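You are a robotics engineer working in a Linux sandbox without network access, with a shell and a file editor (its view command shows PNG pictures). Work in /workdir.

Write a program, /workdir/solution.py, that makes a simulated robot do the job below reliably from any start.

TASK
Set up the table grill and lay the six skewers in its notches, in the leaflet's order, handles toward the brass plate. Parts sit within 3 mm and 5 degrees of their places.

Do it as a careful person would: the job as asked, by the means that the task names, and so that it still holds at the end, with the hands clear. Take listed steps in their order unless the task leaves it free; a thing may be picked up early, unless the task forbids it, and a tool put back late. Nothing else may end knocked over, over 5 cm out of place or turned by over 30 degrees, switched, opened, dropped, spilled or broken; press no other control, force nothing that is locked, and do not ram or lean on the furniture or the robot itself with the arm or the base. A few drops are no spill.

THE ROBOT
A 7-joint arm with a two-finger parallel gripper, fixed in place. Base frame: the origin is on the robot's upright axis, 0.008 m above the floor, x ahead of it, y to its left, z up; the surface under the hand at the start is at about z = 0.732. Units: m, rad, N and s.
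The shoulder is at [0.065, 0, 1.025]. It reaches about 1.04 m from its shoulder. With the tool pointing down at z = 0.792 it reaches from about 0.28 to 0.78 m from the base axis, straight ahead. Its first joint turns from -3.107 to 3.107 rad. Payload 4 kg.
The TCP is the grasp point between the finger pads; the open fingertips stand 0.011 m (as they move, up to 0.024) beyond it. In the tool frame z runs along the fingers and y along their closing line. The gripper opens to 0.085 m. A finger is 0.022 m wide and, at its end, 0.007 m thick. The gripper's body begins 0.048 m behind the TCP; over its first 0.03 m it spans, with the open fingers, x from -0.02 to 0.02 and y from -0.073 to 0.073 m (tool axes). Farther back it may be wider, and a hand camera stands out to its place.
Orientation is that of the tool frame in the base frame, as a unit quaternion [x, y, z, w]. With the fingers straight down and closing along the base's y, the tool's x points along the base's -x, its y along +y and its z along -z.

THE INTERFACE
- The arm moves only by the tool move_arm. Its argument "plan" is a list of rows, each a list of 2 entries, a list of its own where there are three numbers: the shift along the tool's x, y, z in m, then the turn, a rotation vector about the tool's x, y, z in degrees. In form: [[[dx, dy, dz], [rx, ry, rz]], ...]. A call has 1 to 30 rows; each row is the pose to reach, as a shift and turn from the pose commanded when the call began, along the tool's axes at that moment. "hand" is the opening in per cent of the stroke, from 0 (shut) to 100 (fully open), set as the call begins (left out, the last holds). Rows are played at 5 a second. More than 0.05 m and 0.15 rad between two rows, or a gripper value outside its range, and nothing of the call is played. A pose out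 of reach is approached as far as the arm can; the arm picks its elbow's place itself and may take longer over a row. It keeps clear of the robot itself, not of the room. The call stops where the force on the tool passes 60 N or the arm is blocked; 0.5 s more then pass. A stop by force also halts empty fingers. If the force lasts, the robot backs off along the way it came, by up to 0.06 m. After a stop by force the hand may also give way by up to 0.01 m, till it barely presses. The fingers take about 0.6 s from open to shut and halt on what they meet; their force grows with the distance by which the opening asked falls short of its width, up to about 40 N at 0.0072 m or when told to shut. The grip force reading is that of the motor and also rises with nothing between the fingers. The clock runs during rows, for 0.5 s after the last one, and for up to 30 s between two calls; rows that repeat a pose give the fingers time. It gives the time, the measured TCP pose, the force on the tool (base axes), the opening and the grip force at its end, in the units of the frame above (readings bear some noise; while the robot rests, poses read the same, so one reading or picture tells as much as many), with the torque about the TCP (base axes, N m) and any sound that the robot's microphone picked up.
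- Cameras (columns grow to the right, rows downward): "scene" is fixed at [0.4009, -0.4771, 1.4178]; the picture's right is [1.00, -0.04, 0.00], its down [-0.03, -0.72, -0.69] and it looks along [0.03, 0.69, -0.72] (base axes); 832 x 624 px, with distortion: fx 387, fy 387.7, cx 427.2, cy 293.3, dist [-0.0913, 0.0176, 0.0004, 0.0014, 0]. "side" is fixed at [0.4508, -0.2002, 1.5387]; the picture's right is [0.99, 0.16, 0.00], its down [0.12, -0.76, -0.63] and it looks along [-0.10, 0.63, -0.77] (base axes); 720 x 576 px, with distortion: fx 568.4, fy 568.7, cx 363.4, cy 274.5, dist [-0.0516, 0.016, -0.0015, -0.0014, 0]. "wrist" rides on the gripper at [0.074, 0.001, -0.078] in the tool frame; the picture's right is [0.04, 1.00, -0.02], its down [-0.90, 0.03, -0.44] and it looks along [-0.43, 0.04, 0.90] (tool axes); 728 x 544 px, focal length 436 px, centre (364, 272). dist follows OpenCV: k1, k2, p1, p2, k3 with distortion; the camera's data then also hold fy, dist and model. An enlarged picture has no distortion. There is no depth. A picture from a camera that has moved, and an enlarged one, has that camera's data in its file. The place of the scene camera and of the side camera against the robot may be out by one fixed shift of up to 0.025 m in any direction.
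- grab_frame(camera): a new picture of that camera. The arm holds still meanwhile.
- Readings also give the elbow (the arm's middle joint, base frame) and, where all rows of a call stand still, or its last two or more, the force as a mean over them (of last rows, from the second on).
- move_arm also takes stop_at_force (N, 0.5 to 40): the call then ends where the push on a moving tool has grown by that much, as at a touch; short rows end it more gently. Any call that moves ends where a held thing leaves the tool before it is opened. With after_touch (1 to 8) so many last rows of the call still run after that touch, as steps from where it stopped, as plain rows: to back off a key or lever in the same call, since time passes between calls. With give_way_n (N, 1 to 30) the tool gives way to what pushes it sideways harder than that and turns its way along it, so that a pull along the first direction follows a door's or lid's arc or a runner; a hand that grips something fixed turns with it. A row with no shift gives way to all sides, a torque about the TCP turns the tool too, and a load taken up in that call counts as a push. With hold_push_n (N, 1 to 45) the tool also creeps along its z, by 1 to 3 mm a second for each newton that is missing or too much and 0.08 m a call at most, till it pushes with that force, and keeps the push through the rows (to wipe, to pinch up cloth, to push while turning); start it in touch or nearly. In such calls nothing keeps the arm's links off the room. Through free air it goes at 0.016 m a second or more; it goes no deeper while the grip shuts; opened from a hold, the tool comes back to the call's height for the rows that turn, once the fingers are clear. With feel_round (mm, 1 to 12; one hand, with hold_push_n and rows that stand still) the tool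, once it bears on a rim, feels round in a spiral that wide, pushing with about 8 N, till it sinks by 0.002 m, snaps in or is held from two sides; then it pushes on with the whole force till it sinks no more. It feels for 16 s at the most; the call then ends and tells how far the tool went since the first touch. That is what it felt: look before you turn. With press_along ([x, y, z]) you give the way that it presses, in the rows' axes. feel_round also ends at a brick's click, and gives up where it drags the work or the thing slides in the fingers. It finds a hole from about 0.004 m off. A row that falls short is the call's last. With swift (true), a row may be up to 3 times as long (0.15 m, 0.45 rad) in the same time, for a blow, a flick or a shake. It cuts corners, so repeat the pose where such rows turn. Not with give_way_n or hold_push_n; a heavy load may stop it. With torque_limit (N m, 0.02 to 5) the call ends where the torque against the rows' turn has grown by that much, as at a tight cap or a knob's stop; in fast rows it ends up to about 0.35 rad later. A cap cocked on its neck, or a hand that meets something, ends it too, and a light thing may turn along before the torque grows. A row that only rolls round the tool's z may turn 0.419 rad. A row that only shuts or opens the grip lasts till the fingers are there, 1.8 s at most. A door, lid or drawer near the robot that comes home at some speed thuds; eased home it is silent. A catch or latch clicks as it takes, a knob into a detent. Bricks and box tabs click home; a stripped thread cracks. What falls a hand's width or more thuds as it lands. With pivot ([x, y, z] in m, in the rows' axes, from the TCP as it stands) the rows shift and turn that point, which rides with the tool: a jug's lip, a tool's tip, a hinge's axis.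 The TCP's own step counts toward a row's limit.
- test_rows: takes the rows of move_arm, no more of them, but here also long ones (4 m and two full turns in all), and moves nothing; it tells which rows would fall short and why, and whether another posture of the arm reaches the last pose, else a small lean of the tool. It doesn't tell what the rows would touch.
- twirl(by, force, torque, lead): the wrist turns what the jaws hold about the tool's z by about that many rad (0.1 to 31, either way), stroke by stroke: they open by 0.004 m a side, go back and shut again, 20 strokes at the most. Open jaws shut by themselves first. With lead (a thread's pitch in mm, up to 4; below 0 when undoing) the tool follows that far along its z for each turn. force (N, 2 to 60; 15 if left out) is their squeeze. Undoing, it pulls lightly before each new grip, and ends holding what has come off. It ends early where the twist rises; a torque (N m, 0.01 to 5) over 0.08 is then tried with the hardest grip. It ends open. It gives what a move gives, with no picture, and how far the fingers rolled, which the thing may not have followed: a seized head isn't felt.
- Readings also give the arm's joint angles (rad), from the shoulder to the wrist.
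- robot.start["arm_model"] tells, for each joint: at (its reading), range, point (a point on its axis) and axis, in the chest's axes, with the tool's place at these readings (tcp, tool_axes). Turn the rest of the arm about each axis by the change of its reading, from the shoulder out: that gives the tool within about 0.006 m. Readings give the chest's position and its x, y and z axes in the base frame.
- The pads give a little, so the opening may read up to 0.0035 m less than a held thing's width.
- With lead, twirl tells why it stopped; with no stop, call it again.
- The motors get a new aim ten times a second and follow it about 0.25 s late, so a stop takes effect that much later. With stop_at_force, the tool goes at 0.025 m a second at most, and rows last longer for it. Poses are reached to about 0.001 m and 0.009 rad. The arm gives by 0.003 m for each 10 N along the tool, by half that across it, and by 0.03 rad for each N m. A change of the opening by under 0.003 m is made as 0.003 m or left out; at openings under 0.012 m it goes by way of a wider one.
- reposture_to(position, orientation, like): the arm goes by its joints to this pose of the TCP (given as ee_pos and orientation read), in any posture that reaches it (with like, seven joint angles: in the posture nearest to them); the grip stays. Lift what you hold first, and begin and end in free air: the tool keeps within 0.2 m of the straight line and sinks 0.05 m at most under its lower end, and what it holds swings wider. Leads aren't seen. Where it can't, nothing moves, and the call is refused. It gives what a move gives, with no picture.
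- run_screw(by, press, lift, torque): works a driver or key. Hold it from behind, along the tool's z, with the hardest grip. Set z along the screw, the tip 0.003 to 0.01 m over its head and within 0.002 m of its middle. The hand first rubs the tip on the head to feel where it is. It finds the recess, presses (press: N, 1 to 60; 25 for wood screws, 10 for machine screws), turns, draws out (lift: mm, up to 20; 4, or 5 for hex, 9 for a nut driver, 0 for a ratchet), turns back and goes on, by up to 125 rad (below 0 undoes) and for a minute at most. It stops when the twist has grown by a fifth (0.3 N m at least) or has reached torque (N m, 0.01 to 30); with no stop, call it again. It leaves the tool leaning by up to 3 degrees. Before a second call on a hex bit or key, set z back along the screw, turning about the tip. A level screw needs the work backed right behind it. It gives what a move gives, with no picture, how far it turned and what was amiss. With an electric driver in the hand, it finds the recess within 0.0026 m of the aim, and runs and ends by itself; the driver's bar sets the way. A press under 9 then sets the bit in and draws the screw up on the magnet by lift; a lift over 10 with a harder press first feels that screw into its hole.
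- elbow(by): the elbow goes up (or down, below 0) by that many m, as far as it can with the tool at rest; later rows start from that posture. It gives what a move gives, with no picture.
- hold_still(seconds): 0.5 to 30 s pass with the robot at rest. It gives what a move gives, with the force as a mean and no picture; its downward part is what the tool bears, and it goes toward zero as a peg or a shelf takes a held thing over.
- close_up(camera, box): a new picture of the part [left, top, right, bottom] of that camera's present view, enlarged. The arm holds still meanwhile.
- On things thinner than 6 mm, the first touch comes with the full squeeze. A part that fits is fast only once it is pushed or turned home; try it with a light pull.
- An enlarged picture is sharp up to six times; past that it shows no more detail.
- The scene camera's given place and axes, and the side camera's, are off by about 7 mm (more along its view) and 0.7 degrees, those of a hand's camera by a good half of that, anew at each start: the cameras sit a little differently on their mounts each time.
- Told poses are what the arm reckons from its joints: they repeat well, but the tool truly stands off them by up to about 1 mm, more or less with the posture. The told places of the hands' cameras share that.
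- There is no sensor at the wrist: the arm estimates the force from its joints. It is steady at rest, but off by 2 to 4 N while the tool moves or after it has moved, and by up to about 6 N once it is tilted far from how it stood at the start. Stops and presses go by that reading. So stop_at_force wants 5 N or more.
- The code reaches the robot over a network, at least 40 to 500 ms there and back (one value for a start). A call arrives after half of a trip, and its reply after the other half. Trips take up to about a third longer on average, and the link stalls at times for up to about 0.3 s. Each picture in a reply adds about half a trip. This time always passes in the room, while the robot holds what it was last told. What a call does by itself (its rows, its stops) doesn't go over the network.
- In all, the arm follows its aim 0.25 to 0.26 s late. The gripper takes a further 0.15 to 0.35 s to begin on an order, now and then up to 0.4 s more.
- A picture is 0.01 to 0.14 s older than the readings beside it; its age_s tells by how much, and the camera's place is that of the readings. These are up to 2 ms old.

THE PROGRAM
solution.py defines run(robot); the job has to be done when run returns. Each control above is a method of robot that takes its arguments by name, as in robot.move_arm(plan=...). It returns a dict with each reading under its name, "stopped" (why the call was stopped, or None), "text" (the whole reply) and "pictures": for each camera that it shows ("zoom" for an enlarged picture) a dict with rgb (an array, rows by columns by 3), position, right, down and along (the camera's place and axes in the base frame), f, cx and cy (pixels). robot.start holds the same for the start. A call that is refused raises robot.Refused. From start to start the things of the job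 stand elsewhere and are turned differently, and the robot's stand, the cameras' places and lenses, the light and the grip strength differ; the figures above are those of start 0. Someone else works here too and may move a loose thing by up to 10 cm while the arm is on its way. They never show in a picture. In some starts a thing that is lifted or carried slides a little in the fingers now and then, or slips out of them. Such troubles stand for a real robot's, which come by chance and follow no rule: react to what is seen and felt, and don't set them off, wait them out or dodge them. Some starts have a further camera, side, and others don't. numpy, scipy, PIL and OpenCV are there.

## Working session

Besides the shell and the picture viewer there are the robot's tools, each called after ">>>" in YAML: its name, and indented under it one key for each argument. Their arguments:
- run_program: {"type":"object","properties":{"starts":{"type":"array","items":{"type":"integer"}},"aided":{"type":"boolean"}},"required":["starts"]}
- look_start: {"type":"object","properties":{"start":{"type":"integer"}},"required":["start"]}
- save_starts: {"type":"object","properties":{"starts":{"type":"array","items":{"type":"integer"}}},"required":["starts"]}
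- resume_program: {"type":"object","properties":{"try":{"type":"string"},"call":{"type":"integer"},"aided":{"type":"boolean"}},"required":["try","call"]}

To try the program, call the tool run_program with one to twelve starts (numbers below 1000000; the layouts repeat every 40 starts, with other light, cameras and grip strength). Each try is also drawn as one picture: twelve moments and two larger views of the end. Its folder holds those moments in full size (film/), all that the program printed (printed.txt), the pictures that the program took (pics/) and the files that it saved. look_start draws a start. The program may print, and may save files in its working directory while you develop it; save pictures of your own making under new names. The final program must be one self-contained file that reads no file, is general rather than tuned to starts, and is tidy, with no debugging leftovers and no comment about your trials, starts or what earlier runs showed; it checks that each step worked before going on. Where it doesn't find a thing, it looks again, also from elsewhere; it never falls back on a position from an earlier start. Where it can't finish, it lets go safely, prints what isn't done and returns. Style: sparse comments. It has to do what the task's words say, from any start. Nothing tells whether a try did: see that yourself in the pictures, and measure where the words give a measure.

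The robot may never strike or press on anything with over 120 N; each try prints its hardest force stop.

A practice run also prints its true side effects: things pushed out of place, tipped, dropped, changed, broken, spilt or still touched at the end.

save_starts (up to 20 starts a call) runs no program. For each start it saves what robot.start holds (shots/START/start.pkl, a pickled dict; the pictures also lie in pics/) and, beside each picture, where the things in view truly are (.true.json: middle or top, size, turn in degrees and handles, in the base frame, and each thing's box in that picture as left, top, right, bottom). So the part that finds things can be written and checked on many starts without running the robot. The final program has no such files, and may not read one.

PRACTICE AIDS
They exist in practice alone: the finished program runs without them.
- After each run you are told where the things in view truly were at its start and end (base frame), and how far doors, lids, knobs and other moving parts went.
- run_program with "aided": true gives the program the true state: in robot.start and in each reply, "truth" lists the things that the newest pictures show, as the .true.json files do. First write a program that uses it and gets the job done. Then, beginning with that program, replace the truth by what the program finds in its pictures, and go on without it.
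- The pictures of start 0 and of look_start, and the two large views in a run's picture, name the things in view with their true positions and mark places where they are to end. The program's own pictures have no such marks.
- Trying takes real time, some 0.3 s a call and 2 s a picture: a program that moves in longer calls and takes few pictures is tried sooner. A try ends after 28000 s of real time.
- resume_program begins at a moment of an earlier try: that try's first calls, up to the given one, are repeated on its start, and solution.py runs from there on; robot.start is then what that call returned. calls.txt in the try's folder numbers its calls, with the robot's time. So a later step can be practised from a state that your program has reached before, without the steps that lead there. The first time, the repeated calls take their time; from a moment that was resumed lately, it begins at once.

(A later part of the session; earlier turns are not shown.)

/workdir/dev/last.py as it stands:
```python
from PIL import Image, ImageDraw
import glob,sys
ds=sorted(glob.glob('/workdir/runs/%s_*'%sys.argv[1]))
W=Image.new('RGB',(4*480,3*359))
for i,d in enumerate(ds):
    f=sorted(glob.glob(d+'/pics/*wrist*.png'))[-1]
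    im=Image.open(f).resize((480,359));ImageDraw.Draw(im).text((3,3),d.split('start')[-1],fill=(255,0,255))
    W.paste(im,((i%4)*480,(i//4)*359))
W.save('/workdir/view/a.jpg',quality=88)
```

>>> run_program:
  starts: [5032,5037,5036,5033,5014,5000,5031,5011,5018,5023,5006,5010]

```text
start 5032: the program ran to its end; ended at 740 s after 419 calls; force stops 0; side effects: none; picture: runs/055_start5032/film.png
truly, at the start (base frame, m): table grill middle [0.553, 0.437, 0.789], turned -66.0 degrees; charcoal basket middle [0.238, 0.554, 0.77], turned -58.0 degrees; charcoal basket middle [0.548, 0.089, 0.77], turned -156.0 degrees; notched rail middle [0.473, 0.358, 0.758], turned -65.0 degrees; notched rail middle [0.418, 0.292, 0.758], turned -76.0 degrees; mince skewer middle [0.442, 0.678, 0.76], turned 108.0 degrees; chicken skewer middle [0.411, 0.711, 0.76], turned 109.0 degrees; pepper skewer middle [0.446, 0.636, 0.76], turned 110.0 degrees; mince skewer middle [0.768, 0.153, 0.76], turned 114.0 degrees; chicken skewer middle [0.751, 0.195, 0.76], turned 121.0 degrees; pepper skewer middle [0.701, 0.246, 0.76], turned -61.0 degrees; triangle pastry middle [0.692, -0.009, 0.758], turned -94.0 degrees; oblong plate middle [0.737, 0.199, 0.748], turned -57.0 degrees
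truly, at the end (base frame, m): table grill middle [0.553, 0.437, 0.789], turned -66.0 degrees; charcoal basket middle [0.525, 0.498, 0.796], turned -66.0 degrees; charcoal basket middle [0.581, 0.377, 0.796], turned -66.0 degrees; notched rail middle [0.605, 0.461, 0.833], turned -66.0 degrees; notched rail middle [0.501, 0.413, 0.833], turned -65.0 degrees; mince skewer middle [0.539, 0.408, 0.838], turned -65.0 degrees; chicken skewer middle [0.505, 0.481, 0.838], turned -66.0 degrees; pepper skewer middle [0.521, 0.445, 0.838], turned -65.0 degrees; mince skewer middle [0.488, 0.517, 0.838], turned -65.0 degrees; chicken skewer middle [0.555, 0.372, 0.838], turned -66.0 degrees; pepper skewer middle [0.571, 0.335, 0.838], turned -65.0 degrees; oblong plate middle [0.442, 0.677, 0.748], turned -59.0 degrees; grill leaflet middle [0.84, 0.523, 0.877], turned -60.0 degrees
The grill is set up and the six skewers lie in its notches.

start 5037: the program ran to its end; ended at 645 s after 439 calls; force stops 0; side effects: none; picture: runs/055_start5037/film.png
truly, at the start (base frame, m): table grill middle [0.435, 0.396, 0.777], turned -27.0 degrees; charcoal basket middle [0.091, 0.39, 0.758], turned 47.0 degrees; charcoal basket middle [0.475, 0.074, 0.758], turned -53.0 degrees; notched rail middle [0.278, 0.232, 0.746], turned 140.0 degrees; notched rail middle [0.352, 0.279, 0.746], turned -22.0 degrees; mince skewer middle [0.654, 0.188, 0.747], turned -36.0 degrees; chicken skewer middle [0.68, 0.165, 0.747], turned 141.0 degrees; pepper skewer middle [0.202, 0.558, 0.747], turned -22.0 degrees; mince skewer middle [0.148, 0.593, 0.747], turned 151.0 degrees; chicken skewer middle [0.62, 0.209, 0.747], turned 137.0 degrees; pepper skewer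 middle [0.241, 0.541, 0.747], turned 156.0 degrees; oblong plate middle [0.653, 0.188, 0.736], turned -39.0 degrees
truly, at the end (base frame, m): table grill middle [0.435, 0.396, 0.777], turned -27.0 degrees; charcoal basket middle [0.376, 0.427, 0.784], turned -27.0 degrees; charcoal basket middle [0.494, 0.366, 0.784], turned -26.0 degrees; notched rail middle [0.41, 0.345, 0.821], turned 153.0 degrees; notched rail middle [0.461, 0.447, 0.821], turned -27.0 degrees; mince skewer middle [0.442, 0.363, 0.826], turned -27.0 degrees; chicken skewer middle [0.37, 0.399, 0.826], turned -26.0 degrees; pepper skewer middle [0.514, 0.327, 0.826], turned -27.0 degrees; mince skewer middle [0.334, 0.417, 0.826], turned -27.0 degrees; chicken skewer middle [0.477, 0.345, 0.826], turned -27.0 degrees; pepper skewer middle [0.406, 0.382, 0.826], turned -27.0 degrees; oblong plate middle [0.206, 0.569, 0.736], turned -28.0 degrees; grill leaflet middle [0.62, 0.553, 0.866], turned -39.0 degrees
basket 1: it is no longer where it was seen.
The grill is set up and the six skewers lie in its notches.

start 5036: the program ran to its end; ended at 602 s after 411 calls; force stops 0; side effects: none; picture: runs/055_start5036/film.png
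truly, at the start (base frame, m): table grill middle [0.553, 0.336, 0.791], turned -57.0 degrees; charcoal basket middle [0.422, 0.178, 0.773], turned -62.0 degrees; charcoal basket middle [0.523, -0.095, 0.773], turned -54.0 degrees; notched rail middle [0.241, 0.319, 0.762], turned 122.0 degrees; notched rail middle [0.324, 0.127, 0.762], turned 125.0 degrees; mince skewer middle [0.626, 0.087, 0.763], turned -67.0 degrees; chicken skewer middle [0.366, 0.475, 0.763], turned 123.0 degrees; pepper skewer middle [0.691, 0.036, 0.763], turned -56.0 degrees; mince skewer middle [0.327, 0.551, 0.763], turned -49.0 degrees; chicken skewer middle [0.654, 0.057, 0.763], turned 122.0 degrees; pepper skewer middle [0.336, 0.516, 0.763], turned -56.0 degrees; oblong plate middle [0.662, 0.06, 0.752], turned -59.0 degrees; triangle pastry middle [0.691, -0.184, 0.763], turned -42.0 degrees
truly, at the end (base frame, m): table grill middle [0.553, 0.336, 0.791], turned -57.0 degrees; charcoal basket middle [0.519, 0.39, 0.798], turned -57.0 degrees; charcoal basket middle [0.587, 0.283, 0.798], turned -57.0 degrees; notched rail middle [0.598, 0.366, 0.833], turned 123.0 degrees; notched rail middle [0.507, 0.306, 0.833], turned -57.0 degrees; mince skewer middle [0.48, 0.402, 0.837], turned -57.0 degrees; chicken skewer middle [0.5, 0.371, 0.837], turned -57.0 degrees; pepper skewer middle [0.585, 0.243, 0.837], turned -57.0 degrees; mince skewer middle [0.543, 0.306, 0.837], turned -57.0 degrees; chicken skewer middle [0.564, 0.275, 0.837], turned -57.0 degrees; pepper skewer middle [0.522, 0.338, 0.837], turned -57.0 degrees; grill leaflet middle [0.731, 0.413, 0.882], turned -54.0 degrees; oblong plate middle [0.35, 0.512, 0.752], turned -52.0 degrees
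truly, parts that move: white pastry box inner wall turns from 90 (shut) to 0 (open) degrees: 0 at the start, 0 to 0 on the way, 0 at the end
The grill is set up and the six skewers lie in its notches.

start 5033: the program ran to its end; ended at 1096 s after 583 calls; force stops 0; side effects: none; picture: runs/055_start5033/film.png
truly, at the start (base frame, m): table grill middle [0.387, 0.521, 0.783], turned -53.0 degrees; charcoal basket middle [0.138, 0.454, 0.765], turned 131.0 degrees; charcoal basket middle [0.481, 0.144, 0.765], turned 54.0 degrees; notched rail middle [0.311, 0.419, 0.753], turned -41.0 degrees; notched rail middle [0.344, 0.283, 0.753], turned 118.0 degrees; mince skewer middle [0.23, 0.646, 0.755], turned 140.0 degrees; chicken skewer middle [0.197, 0.684, 0.755], turned -47.0 degrees; pepper skewer middle [0.611, 0.306, 0.755], turned 159.0 degrees; mince skewer middle [0.583, 0.338, 0.755], turned 163.0 degrees; chicken skewer middle [0.117, 0.711, 0.755], turned -61.0 degrees; pepper skewer middle [0.543, 0.373, 0.755], turned 159.0 degrees; oblong plate middle [0.581, 0.322, 0.744], turned -41.0 degrees; triangle pastry middle [0.651, 0.039, 0.754], turned -42.0 degrees; round biscuit middle [0.713, 0.082, 0.755], turned -54.0 degrees; long blue dish middle [0.713, 0.082, 0.745], turned -54.0 degrees
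truly, at the end (base frame, m): table grill middle [0.387, 0.521, 0.783], turned -53.0 degrees; charcoal basket middle [0.349, 0.572, 0.79], turned 127.0 degrees; charcoal basket middle [0.426, 0.471, 0.79], turned 127.0 degrees; notched rail middle [0.432, 0.555, 0.826], turned 127.0 degrees; notched rail middle [0.343, 0.488, 0.826], turned 127.0 degrees; mince skewer middle [0.308, 0.584, 0.83], turned -53.0 degrees; chicken skewer middle [0.332, 0.554, 0.83], turned -53.0 degrees; pepper skewer middle [0.356, 0.522, 0.83], turned -53.0 degrees; mince skewer middle [0.379, 0.491, 0.83], turned -53.0 degrees; chicken skewer middle [0.403, 0.461, 0.83], turned -53.0 degrees; pepper skewer middle [0.426, 0.43, 0.83], turned -53.0 degrees; grill leaflet middle [0.545, 0.688, 0.873], turned -39.0 degrees; oblong plate middle [0.179, 0.684, 0.744], turned -41.0 degrees
rail 1: it slipped out of the fingers.
rail 1: it slipped out of the fingers.
The grill is set up and the six skewers lie in its notches.

start 5014: the program ran to its end; ended at 674 s after 413 calls; force stops 0; side effects: none; picture: runs/055_start5014/film.png
truly, at the start (base frame, m): table grill middle [0.403, 0.607, 0.781], turned -62.0 degrees; charcoal basket middle [0.082, 0.579, 0.762], turned -44.0 degrees; charcoal basket middle [0.465, 0.264, 0.762], turned -34.0 degrees; notched rail middle [0.24, 0.425, 0.75], turned -55.0 degrees; notched rail middle [0.264, 0.498, 0.75], turned -46.0 degrees; mince skewer middle [0.615, 0.418, 0.752], turned -7.0 degrees; chicken skewer middle [0.548, 0.417, 0.752], turned -6.0 degrees; pepper skewer middle [0.104, 0.771, 0.752], turned 146.0 degrees; mince skewer middle [0.156, 0.752, 0.752], turned 134.0 degrees; chicken skewer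 middle [0.659, 0.433, 0.752], turned 179.0 degrees; pepper skewer middle [0.172, 0.71, 0.752], turned 131.0 degrees; oblong plate middle [0.607, 0.426, 0.74], turned -14.0 degrees
truly, at the end (base frame, m): table grill middle [0.403, 0.607, 0.781], turned -62.0 degrees; charcoal basket middle [0.373, 0.666, 0.789], turned -62.0 degrees; charcoal basket middle [0.435, 0.548, 0.789], turned -62.0 degrees; notched rail middle [0.353, 0.58, 0.826], turned -62.0 degrees; notched rail middle [0.454, 0.633, 0.826], turned -62.0 degrees; mince skewer middle [0.333, 0.683, 0.83], turned -62.0 degrees; chicken skewer middle [0.353, 0.648, 0.83], turned -62.0 degrees; pepper skewer middle [0.427, 0.505, 0.83], turned -62.0 degrees; mince skewer middle [0.389, 0.576, 0.83], turned -62.0 degrees; chicken skewer middle [0.409, 0.541, 0.83], turned -62.0 degrees; pepper skewer middle [0.371, 0.613, 0.83], turned -62.0 degrees; grill leaflet middle [0.605, 0.753, 0.87], turned -36.0 degrees; oblong plate middle [0.148, 0.759, 0.74], turned -36.0 degrees
The grill is set up and the six skewers lie in its notches.

start 5000: the program ran to its end; ended at 751 s after 449 calls; force stops 0; side effects: none; picture: runs/055_start5000/film.png
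truly, at the start (base frame, m): table grill middle [0.366, 0.538, 0.773], turned -21.0 degrees; charcoal basket middle [-0.001, 0.569, 0.756], turned 35.0 degrees; charcoal basket middle [0.541, 0.181, 0.756], turned 139.0 degrees; notched rail middle [0.22, 0.373, 0.744], turned -34.0 degrees; notched rail middle [0.254, 0.421, 0.744], turned -45.0 degrees; mince skewer middle [0.195, 0.693, 0.746], turned -34.0 degrees; chicken skewer middle [0.561, 0.377, 0.746], turned 149.0 degrees; pepper skewer middle [0.091, 0.737, 0.746], turned 139.0 degrees; mince skewer middle [0.643, 0.338, 0.746], turned 142.0 degrees; chicken skewer middle [0.13, 0.7, 0.746], turned 144.0 degrees; pepper skewer middle [0.605, 0.383, 0.746], turned 156.0 degrees; triangle pastry middle [0.695, 0.113, 0.745], turned -8.0 degrees; round biscuit middle [0.72, 0.179, 0.746], turned -20.0 degrees; long blue dish middle [0.72, 0.179, 0.736], turned -20.0 degrees; crescent pastry middle [0.747, 0.253, 0.746], turned -35.0 degrees; oblong plate middle [0.617, 0.374, 0.735], turned -26.0 degrees
truly, at the end (base frame, m): table grill middle [0.366, 0.538, 0.773], turned -21.0 degrees; charcoal basket middle [0.307, 0.56, 0.781], turned -21.0 degrees; charcoal basket middle [0.424, 0.516, 0.781], turned 159.0 degrees; notched rail middle [0.346, 0.487, 0.816], turned 159.0 degrees; notched rail middle [0.385, 0.589, 0.816], turned 159.0 degrees; mince skewer middle [0.267, 0.549, 0.82], turned -21.0 degrees; chicken skewer middle [0.303, 0.535, 0.82], turned -21.0 degrees; pepper skewer middle [0.446, 0.48, 0.82], turned -21.0 degrees; mince skewer middle [0.374, 0.507, 0.82], turned -21.0 degrees; chicken skewer middle [0.41, 0.495, 0.82], turned -21.0 degrees; pepper skewer middle [0.338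, 0.522, 0.82], turned -21.0 degrees; oblong plate middle [0.14, 0.713, 0.735], turned -36.0 degrees; grill leaflet middle [0.466, 0.807, 0.864], turned -33.0 degrees
rail 1: it is no longer where it was seen.
The grill is set up and the six skewers lie in its notches.

start 5031: the program ran to its end; ended at 582 s after 411 calls; force stops 0; side effects: none; picture: runs/055_start5031/film.png
truly, at the start (base frame, m): table grill middle [0.335, 0.591, 0.772], turned -45.0 degrees; charcoal basket middle [-0.029, 0.543, 0.755], turned 169.0 degrees; charcoal basket middle [0.471, 0.222, 0.755], turned 121.0 degrees; notched rail middle [0.143, 0.371, 0.743], turned -26.0 degrees; notched rail middle [0.21, 0.452, 0.743], turned 129.0 degrees; mince skewer middle [0.047, 0.713, 0.745], turned 141.0 degrees; chicken skewer middle [0.104, 0.689, 0.745], turned 130.0 degrees; pepper skewer middle [0.552, 0.426, 0.745], turned 138.0 degrees; mince skewer middle [0.571, 0.365, 0.745], turned 130.0 degrees; chicken skewer middle [0.002, 0.731, 0.745], turned -54.0 degrees; pepper skewer middle [0.518, 0.457, 0.745], turned -40.0 degrees
truly, at the end (base frame, m): table grill middle [0.335, 0.591, 0.772], turned -45.0 degrees; charcoal basket middle [0.289, 0.635, 0.78], turned 136.0 degrees; charcoal basket middle [0.379, 0.548, 0.78], turned 136.0 degrees; notched rail middle [0.297, 0.553, 0.815], turned -45.0 degrees; notched rail middle [0.373, 0.63, 0.815], turned 135.0 degrees; mince skewer middle [0.249, 0.64, 0.819], turned -44.0 degrees; chicken skewer middle [0.276, 0.614, 0.819], turned -45.0 degrees; pepper skewer middle [0.304, 0.587, 0.819], turned -45.0 degrees; mince skewer middle [0.33, 0.56, 0.819], turned -45.0 degrees; chicken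 skewer middle [0.358, 0.534, 0.819], turned -45.0 degrees; pepper skewer middle [0.386, 0.507, 0.819], turned -45.0 degrees; grill leaflet middle [0.352, 0.828, 0.863], turned -26.0 degrees; oblong plate middle [0.053, 0.712, 0.734], turned -35.0 degrees
The grill is set up and the six skewers lie in its notches.

start 5011: the program ran to its end; ended at 850 s after 503 calls; force stops 0; side effects: none; picture: runs/055_start5011/film.png
truly, at the start (base frame, m): table grill middle [0.468, 0.567, 0.78], turned -22.0 degrees; charcoal basket middle [0.108, 0.581, 0.763], turned -48.0 degrees; charcoal basket middle [0.557, 0.196, 0.763], turned 145.0 degrees; notched rail middle [0.366, 0.464, 0.752], turned -31.0 degrees; notched rail middle [0.342, 0.363, 0.752], turned 146.0 degrees; mince skewer middle [0.653, 0.347, 0.753], turned 142.0 degrees; chicken skewer middle [0.276, 0.701, 0.753], turned 141.0 degrees; pepper skewer middle [0.31, 0.66, 0.753], turned -25.0 degrees; mince skewer middle [0.618, 0.393, 0.753], turned -45.0 degrees; chicken skewer middle [0.697, 0.338, 0.753], turned -44.0 degrees; pepper skewer middle [0.245, 0.731, 0.753], turned 147.0 degrees; triangle pastry middle [0.746, 0.133, 0.753], turned -42.0 degrees
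truly, at the end (base frame, m): table grill middle [0.468, 0.567, 0.78], turned -22.0 degrees; charcoal basket middle [0.41, 0.592, 0.788], turned -23.0 degrees; charcoal basket middle [0.526, 0.542, 0.788], turned 158.0 degrees; notched rail middle [0.488, 0.617, 0.823], turned 158.0 degrees; notched rail middle [0.447, 0.517, 0.823], turned 158.0 degrees; mince skewer middle [0.476, 0.537, 0.827], turned -22.0 degrees; chicken skewer middle [0.511, 0.522, 0.827], turned -22.0 degrees; pepper skewer middle [0.441, 0.551, 0.827], turned -22.0 degrees; mince skewer middle [0.371, 0.58, 0.827], turned -22.0 degrees; chicken skewer middle [0.406, 0.566, 0.827], turned -22.0 degrees; pepper skewer middle [0.546, 0.508, 0.827], turned -22.0 degrees; oblong plate middle [0.279, 0.713, 0.742], turned -38.0 degrees; grill leaflet middle [0.62, 0.774, 0.872], turned -44.0 degrees
skewer 5 (chicken): it slipped out of the fingers.
The grill is set up and the six skewers lie in its notches.

start 5018: the program ran to its end; ended at 605 s after 413 calls; force stops 0; side effects: none; picture: runs/055_start5018/film.png
truly, at the start (base frame, m): table grill middle [0.734, -0.097, 0.776], turned 81.0 degrees; charcoal basket middle [0.578, 0.186, 0.758], turned 128.0 degrees; charcoal basket middle [0.466, -0.362, 0.758], turned 71.0 degrees; notched rail middle [0.512, -0.041, 0.746], turned 91.0 degrees; notched rail middle [0.586, -0.087, 0.746], turned -91.0 degrees; mince skewer middle [0.772, 0.19, 0.747], turned 82.0 degrees; chicken skewer middle [0.663, -0.337, 0.747], turned -106.0 degrees; pepper skewer middle [0.761, 0.148, 0.747], turned -105.0 degrees; mince skewer middle [0.657, -0.297, 0.747], turned 79.0 degrees; chicken skewer middle [0.766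, 0.23, 0.747], turned 82.0 degrees; pepper skewer middle [0.651, -0.396, 0.747], turned -101.0 degrees; triangle pastry middle [0.502, -0.56, 0.746], turned -82.0 degrees; oblong plate middle [0.672, -0.347, 0.736], turned -105.0 degrees; round biscuit middle [0.57, -0.566, 0.747], turned -94.0 degrees
truly, at the end (base frame, m): table grill middle [0.734, -0.097, 0.776], turned 81.0 degrees; charcoal basket middle [0.744, -0.032, 0.784], turned 81.0 degrees; charcoal basket middle [0.724, -0.161, 0.784], turned 81.0 degrees; notched rail middle [0.678, -0.088, 0.82], turned -99.0 degrees; notched rail middle [0.79, -0.106, 0.82], turned 81.0 degrees; mince skewer middle [0.763, -0.082, 0.825], turned 81.0 degrees; chicken skewer middle [0.769, -0.043, 0.825], turned 81.0 degrees; pepper skewer middle [0.757, -0.121, 0.825], turned 81.0 degrees; mince skewer middle [0.744, -0.199, 0.825], turned 81.0 degrees; chicken skewer middle [0.75, -0.16, 0.825], turned 81.0 degrees; pepper skewer middle [0.775, -0.004, 0.825], turned 81.0 degrees; grill leaflet middle [0.977, -0.209, 0.866], turned -104.0 degrees; oblong plate middle [0.672, -0.347, 0.736], turned -105.0 degrees
The grill is set up and the six skewers lie in its notches.

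start 5023: the program ran to its end; ended at 618 s after 420 calls; force stops 0; side effects: none; picture: runs/055_start5023/film.png
truly, at the start (base frame, m): table grill middle [0.539, 0.41, 0.783], turned 137.0 degrees; charcoal basket middle [0.217, 0.495, 0.765], turned 161.0 degrees; charcoal basket middle [0.545, 0.141, 0.765], turned -40.0 degrees; notched rail middle [0.36, 0.299, 0.754], turned 130.0 degrees; notched rail middle [0.429, 0.328, 0.754], turned -52.0 degrees; mince skewer middle [0.73, 0.203, 0.755], turned 123.0 degrees; chicken skewer middle [0.333, 0.615, 0.755], turned 130.0 degrees; pepper skewer middle [0.425, 0.553, 0.755], turned -38.0 degrees; mince skewer middle [0.767, 0.173, 0.755], turned 122.0 degrees; chicken skewer middle [0.716, 0.247, 0.755], turned 120.0 degrees; pepper skewer middle [0.377, 0.572, 0.755], turned -41.0 degrees
truly, at the end (base frame, m): table grill middle [0.539, 0.41, 0.783], turned 137.0 degrees; charcoal basket middle [0.492, 0.453, 0.791], turned 137.0 degrees; charcoal basket middle [0.586, 0.367, 0.791], turned -43.0 degrees; notched rail middle [0.501, 0.369, 0.827], turned -43.0 degrees; notched rail middle [0.577, 0.451, 0.827], turned 137.0 degrees; mince skewer middle [0.627, 0.363, 0.831], turned 137.0 degrees; chicken skewer middle [0.514, 0.468, 0.831], turned 137.0 degrees; pepper skewer middle [0.571, 0.416, 0.831], turned 137.0 degrees; mince skewer middle [0.542, 0.441, 0.831], turned 137.0 degrees; chicken skewer middle [0.6, 0.389, 0.831], turned 137.0 degrees; pepper skewer middle [0.484, 0.494, 0.831], turned 137.0 degrees; grill leaflet middle [0.705, 0.639, 0.874], turned -39.0 degrees; oblong plate middle [0.74, 0.206, 0.744], turned -60.0 degrees; oblong plate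 middle [0.383, 0.597, 0.744], turned -46.0 degrees
The grill is set up and the six skewers lie in its notches.

start 5006: the program ran to its end; ended at 628 s after 419 calls; force stops 0; side effects: none; picture: runs/055_start5006/film.png
truly, at the start (base frame, m): table grill middle [0.646, 0.078, 0.784], turned 83.0 degrees; charcoal basket middle [0.433, 0.337, 0.766], turned -82.0 degrees; charcoal basket middle [0.449, -0.232, 0.766], turned 116.0 degrees; notched rail middle [0.482, 0.127, 0.755], turned -93.0 degrees; notched rail middle [0.415, 0.06, 0.755], turned -82.0 degrees; mince skewer middle [0.632, 0.326, 0.757], turned -66.0 degrees; chicken skewer middle [0.643, -0.275, 0.757], turned -100.0 degrees; pepper skewer middle [0.622, 0.407, 0.757], turned 100.0 degrees; mince skewer middle [0.661, -0.224, 0.757], turned -91.0 degrees; chicken skewer middle [0.686, -0.188, 0.757], turned -89.0 degrees; pepper skewer middle [0.636, 0.375, 0.757], turned -80.0 degrees; triangle pastry middle [0.503, -0.385, 0.757], turned -98.0 degrees; round biscuit middle [0.57, -0.411, 0.758], turned -110.0 degrees; long blue dish middle [0.57, -0.411, 0.747], turned -110.0 degrees
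truly, at the end (base frame, m): table grill middle [0.646, 0.078, 0.784], turned 83.0 degrees; charcoal basket middle [0.653, 0.14, 0.791], turned -97.0 degrees; charcoal basket middle [0.639, 0.017, 0.791], turned 83.0 degrees; notched rail middle [0.7, 0.073, 0.826], turned -97.0 degrees; notched rail middle [0.593, 0.085, 0.826], turned -97.0 degrees; mince skewer middle [0.66, -0.018, 0.83], turned 83.0 degrees; chicken skewer middle [0.677, 0.132, 0.83], turned 83.0 degrees; pepper skewer middle [0.683, 0.17, 0.83], turned 83.0 degrees; mince skewer middle [0.673, 0.094, 0.83], turned 83.0 degrees; chicken skewer middle [0.665, 0.019, 0.83], turned 83.0 degrees; pepper skewer middle [0.669, 0.057, 0.83], turned 83.0 degrees; oblong plate middle [0.668, -0.227, 0.746], turned -100.0 degrees; grill leaflet middle [0.913, 0.163, 0.875], turned -85.0 degrees
The grill is set up and the six skewers lie in its notches.

start 5010: the program ran to its end; ended at 762 s after 448 calls; force stops 0; side effects: none; picture: runs/055_start5010/film.png
truly, at the start (base frame, m): table grill middle [0.362, 0.579, 0.784], turned -17.0 degrees; charcoal basket middle [0.029, 0.592, 0.766], turned 52.0 degrees; charcoal basket middle [0.414, 0.254, 0.766], turned -48.0 degrees; notched rail middle [0.206, 0.39, 0.754], turned -37.0 degrees; notched rail middle [0.245, 0.486, 0.754], turned 141.0 degrees; mince skewer middle [0.145, 0.751, 0.756], turned 147.0 degrees; chicken skewer middle [0.171, 0.717, 0.756], turned 138.0 degrees; pepper skewer middle [0.605, 0.366, 0.756], turned 111.0 degrees; mince skewer middle [0.587, 0.401, 0.756], turned -62.0 degrees; chicken skewer middle [0.545, 0.455, 0.756], turned 135.0 degrees; pepper skewer middle [0.094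, 0.769, 0.756], turned 131.0 degrees
truly, at the end (base frame, m): table grill middle [0.362, 0.579, 0.784], turned -17.0 degrees; charcoal basket middle [0.301, 0.597, 0.791], turned -17.0 degrees; charcoal basket middle [0.422, 0.56, 0.791], turned -17.0 degrees; notched rail middle [0.346, 0.526, 0.827], turned 163.0 degrees; notched rail middle [0.378, 0.632, 0.827], turned -17.0 degrees; mince skewer middle [0.262, 0.583, 0.831], turned -17.0 degrees; chicken skewer middle [0.41, 0.539, 0.831], turned -17.0 degrees; pepper skewer middle [0.337, 0.561, 0.831], turned -17.0 degrees; mince skewer middle [0.373, 0.55, 0.831], turned -17.0 degrees; chicken skewer middle [0.3, 0.572, 0.831], turned -16.0 degrees; pepper skewer middle [0.448, 0.527, 0.831], turned -17.0 degrees; oblong plate middle [0.135, 0.749, 0.745], turned -42.0 degrees; grill leaflet middle [0.57, 0.717, 0.875], turned -38.0 degrees
truly, parts that move: white pastry box inner wall turns from 90 (shut) to 0 (open) degrees: 0 at the start, 0 to 0 on the way, 0 at the end
The grill is set up and the six skewers lie in its notches.
```

```bash
cd /workdir && cat > dev/ends/055.txt <<'E'
5032 g .553 .437 .789 -66; b .525 .498 .796 -66; b .581 .377 .796 -66; r .605 .461 .833 -66; r .501 .413 .833 -65; m .539 .408 .838 -65; c .505 .481 .838 -66; p .521 .445 .838 -65; m .488 .517 .838 -65; c .555 .372 .838 -66; p .571 .335 .838 -65
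5037 g .435 .396 .777 -27; b .376 .427 .784 -27; b .494 .366 .784 -26; r .41 .345 .821 153; r .461 .447 .821 -27; m .442 .363 .826 -27; c .37 .399 .826 -26; p .514 .327 .826 -27; m .334 .417 .826 -27; c .477 .345 .826 -27; p .406 .382 .826 -27
5036 g .553 .336 .791 -57; b .519 .39 .798 -57; b .587 .283 .798 -57; r .598 .366 .833 123; r .507 .306 .833 -57; m .48 .402 .837 -57; c .5 .371 .837 -57; p .585 .243 .837 -57; m .543 .306 .837 -57; c .564 .275 .837 -57; p .522 .338 .837 -57
5033 g .387 .521 .783 -53; b .349 .572 .79 127; b .426 .471 .79 127; r .432 .555 .826 127; r .343 .488 .826 127; m .308 .584 .83 -53; c .332 .554 .83 -53; p .356 .522 .83 -53; m .379 .491 .83 -53; c .403 .461 .83 -53; p .426 .43 .83 -53
5014 g .403 .607 .781 -62; b .373 .666 .789 -62; b .435 .548 .789 -62; r .353 .58 .826 -62; r .454 .633 .826 -62; m .333 .683 .83 -62; c .353 .648 .83 -62; p .427 .505 .83 -62; m .389 .576 .83 -62; c .409 .541 .83 -62; p .371 .613 .83 -62
5000 g .366 .538 .773 -21; b .307 .56 .781 -21; b .424 .516 .781 159; r .346 .487 .816 159; r .385 .589 .816 159; m .267 .549 .82 -21; c .303 .535 .82 -21; p .446 .48 .82 -21; m .374 .507 .82 -21; c .41 .495 .82 -21; p .338 .522 .82 -21
5031 g .335 .591 .772 -45; b .289 .635 .78 136; b .379 .548 .78 136; r .297 .553 .815 -45; r .373 .63 .815 135; m .249 .64 .819 -44; c .276 .614 .819 -45; p .304 .587 .819 -45; m .33 .56 .819 -45; c .358 .534 .819 -45; p .386 .507 .819 -45
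5011 g .468 .567 .78 -22; b .41 .592 .788 -23; b .526 .542 .788 158; r .488 .617 .823 158; r .447 .517 .823 158; m .476 .537 .827 -22; c .511 .522 .827 -22; p .441 .551 .827 -22; m .371 .58 .827 -22; c .406 .566 .827 -22; p .546 .508 .827 -22
5018 g .734 -.097 .776 81; b .744 -.032 .784 81; b .724 -.161 .784 81; r .678 -.088 .82 -99; r .79 -.106 .82 81; m .763 -.082 .825 81; c .769 -.043 .825 81; p .757 -.121 .825 81; m .744 -.199 .825 81; c .75 -.16 .825 81; p .775 -.004 .825 81
5023 g .539 .41 .783 137; b .492 .453 .791 137; b .586 .367 .791 -43; r .501 .369 .827 -43; r .577 .451 .827 137; m .627 .363 .831 137; c .514 .468 .831 137; p .571 .416 .831 137; m .542 .441 .831 137; c .6 .389 .831 137; p .484 .494 .831 137
5006 g .646 .078 .784 83; b .653 .14 .791 -97; b .639 .017 .791 83; r .7 .073 .826 -97; r .593 .085 .826 -97; m .66 -.018 .83 83; c .677 .132 .83 83; p .683 .17 .83 83; m .673 .094 .83 83; c .665 .019 .83 83; p .669 .057 .83 83
5010 g .362 .579 .784 -17; b .301 .597 .791 -17; b .422 .56 .791 -17; r .346 .526 .827 163; r .378 .632 .827 -17; m .262 .583 .831 -17; c .41 .539 .831 -17; p .337 .561 .831 -17; m .373 .55 .831 -17; c .3 .572 .831 -16; p .448 .527 .831 -17
E
python dev/ends.py 055; python dev/last.py 055
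```

```text
5032 k1.003 OK   1.5 1.1 0.8 0.8 0.8 0.5 0.6 1.0 0.6 0.5 | raw max 1.7 mm, yaw 1
5037 k1.007 OK   1.4 1.0 0.9 1.4 1.9 1.7 0.8 1.3 0.9 1.2 | raw max 1.9 mm, yaw 1
5036 k0.953 OK   1.5 0.7 1.0 0.9 1.5 1.8 1.3 1.2 1.0 1.2 | raw max 1.7 mm, yaw 0
5033 k0.970 OK   0.9 1.1 1.2 0.4 1.2 1.7 1.0 0.8 1.6 1.4 | raw max 1.7 mm, yaw 0
5014 k1.007 OK   0.9 1.3 0.7 0.8 1.4 1.1 0.5 1.5 1.0 1.1 | raw max 1.5 mm, yaw 0
5000 k0.957 OK   0.6 0.9 0.4 0.8 0.9 0.9 1.5 1.9 1.0 1.5 | raw max 1.8 mm, yaw 0
5031 k0.957 OK   1.3 1.4 0.4 0.9 0.9 1.0 0.3 1.6 1.1 0.5 | raw max 1.8 mm, yaw 1
5011 k0.950 OK   1.3 1.3 0.9 0.7 1.0 0.5 0.9 0.5 0.9 0.6 | raw max 1.7 mm, yaw 1
5018 k0.993 OK   0.5 0.6 0.4 0.4 0.5 0.3 1.2 1.1 1.2 1.3 | raw max 1.2 mm, yaw 0
5023 k0.977 OK   0.6 0.6 0.6 0.6 1.1 1.1 1.2 0.8 1.3 0.5 | raw max 1.5 mm, yaw 0
5006 k0.943 OK   0.7 0.6 1.0 1.3 1.0 1.6 1.4 1.0 0.9 2.6 | raw max 2.1 mm, yaw 0
5010 k0.963 OK   0.9 1.0 0.6 0.6 1.0 0.7 0.7 0.5 0.5 1.2 | raw max 1.2 mm, yaw 1
```

View /workdir/view/a.jpg

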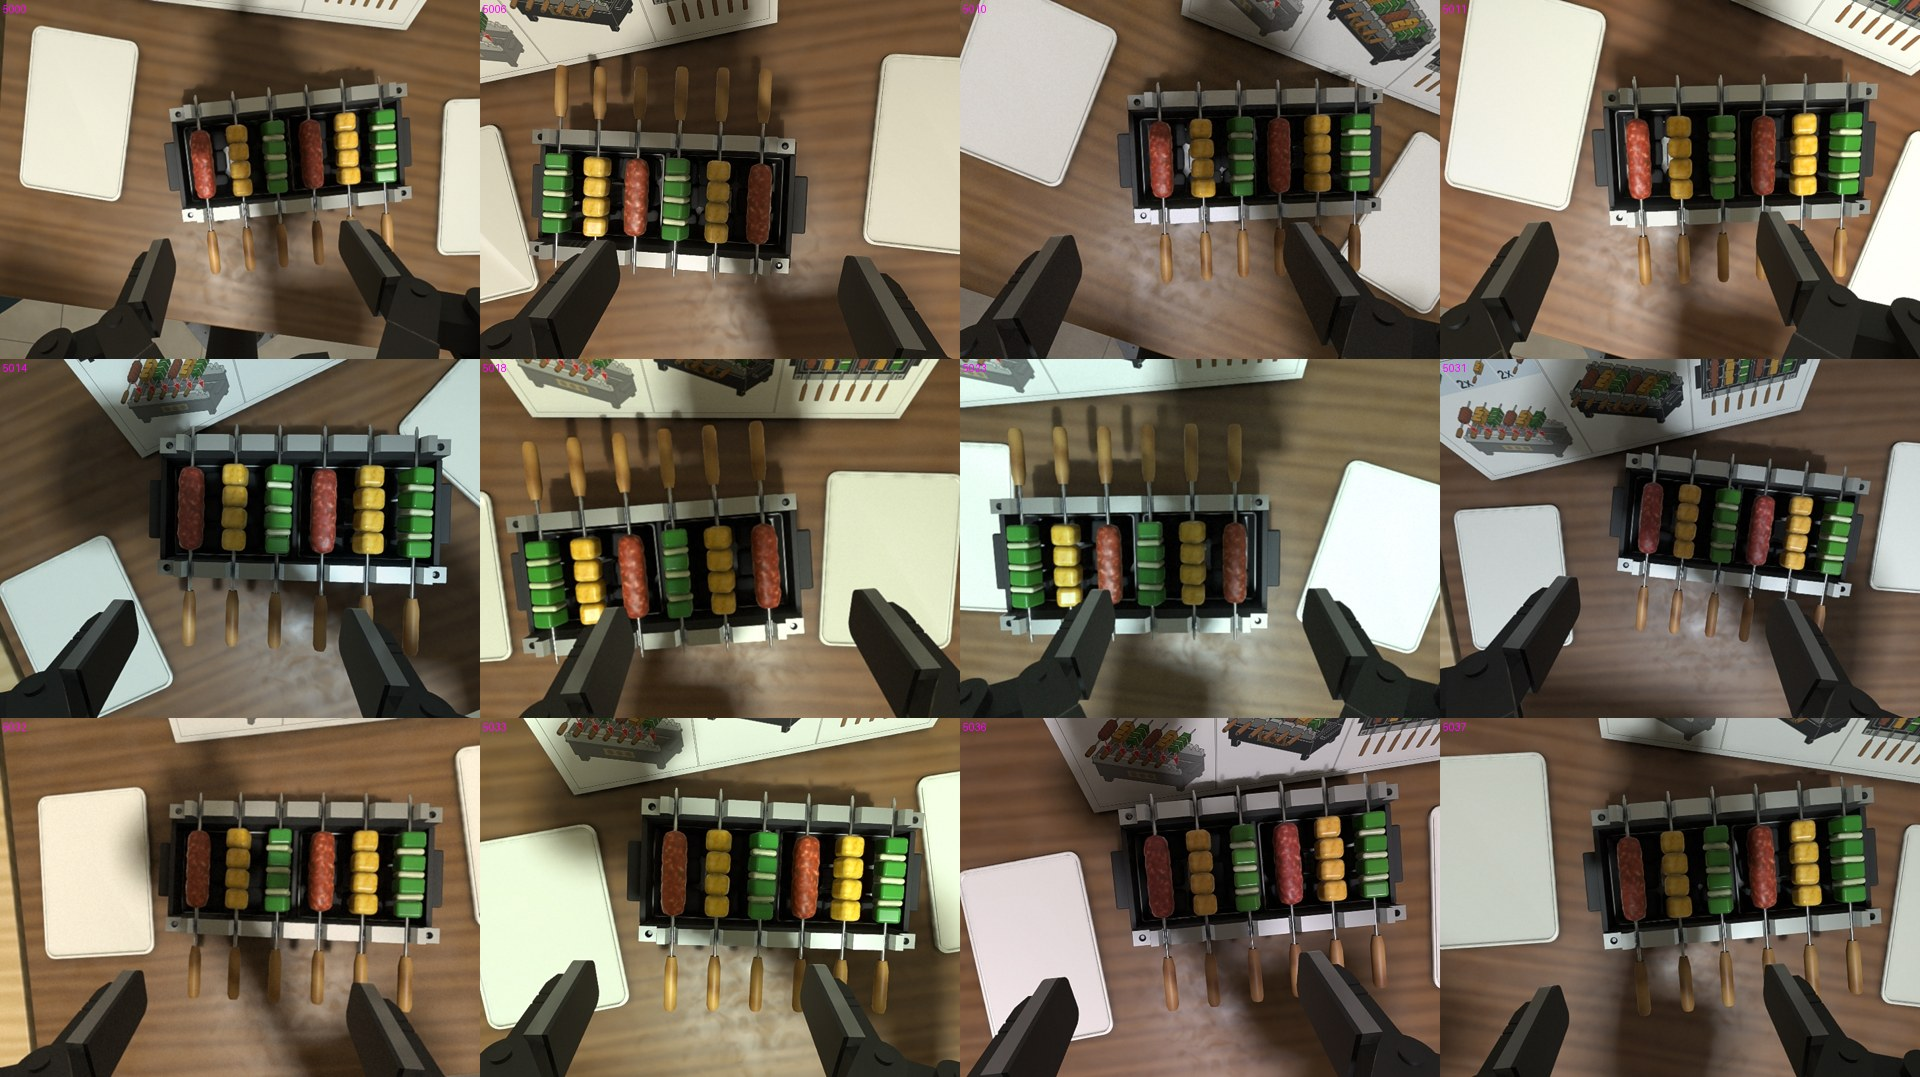

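```bash
cd /workdir && cmp solution.py old/final_055.py
```

```text
(no output)
```

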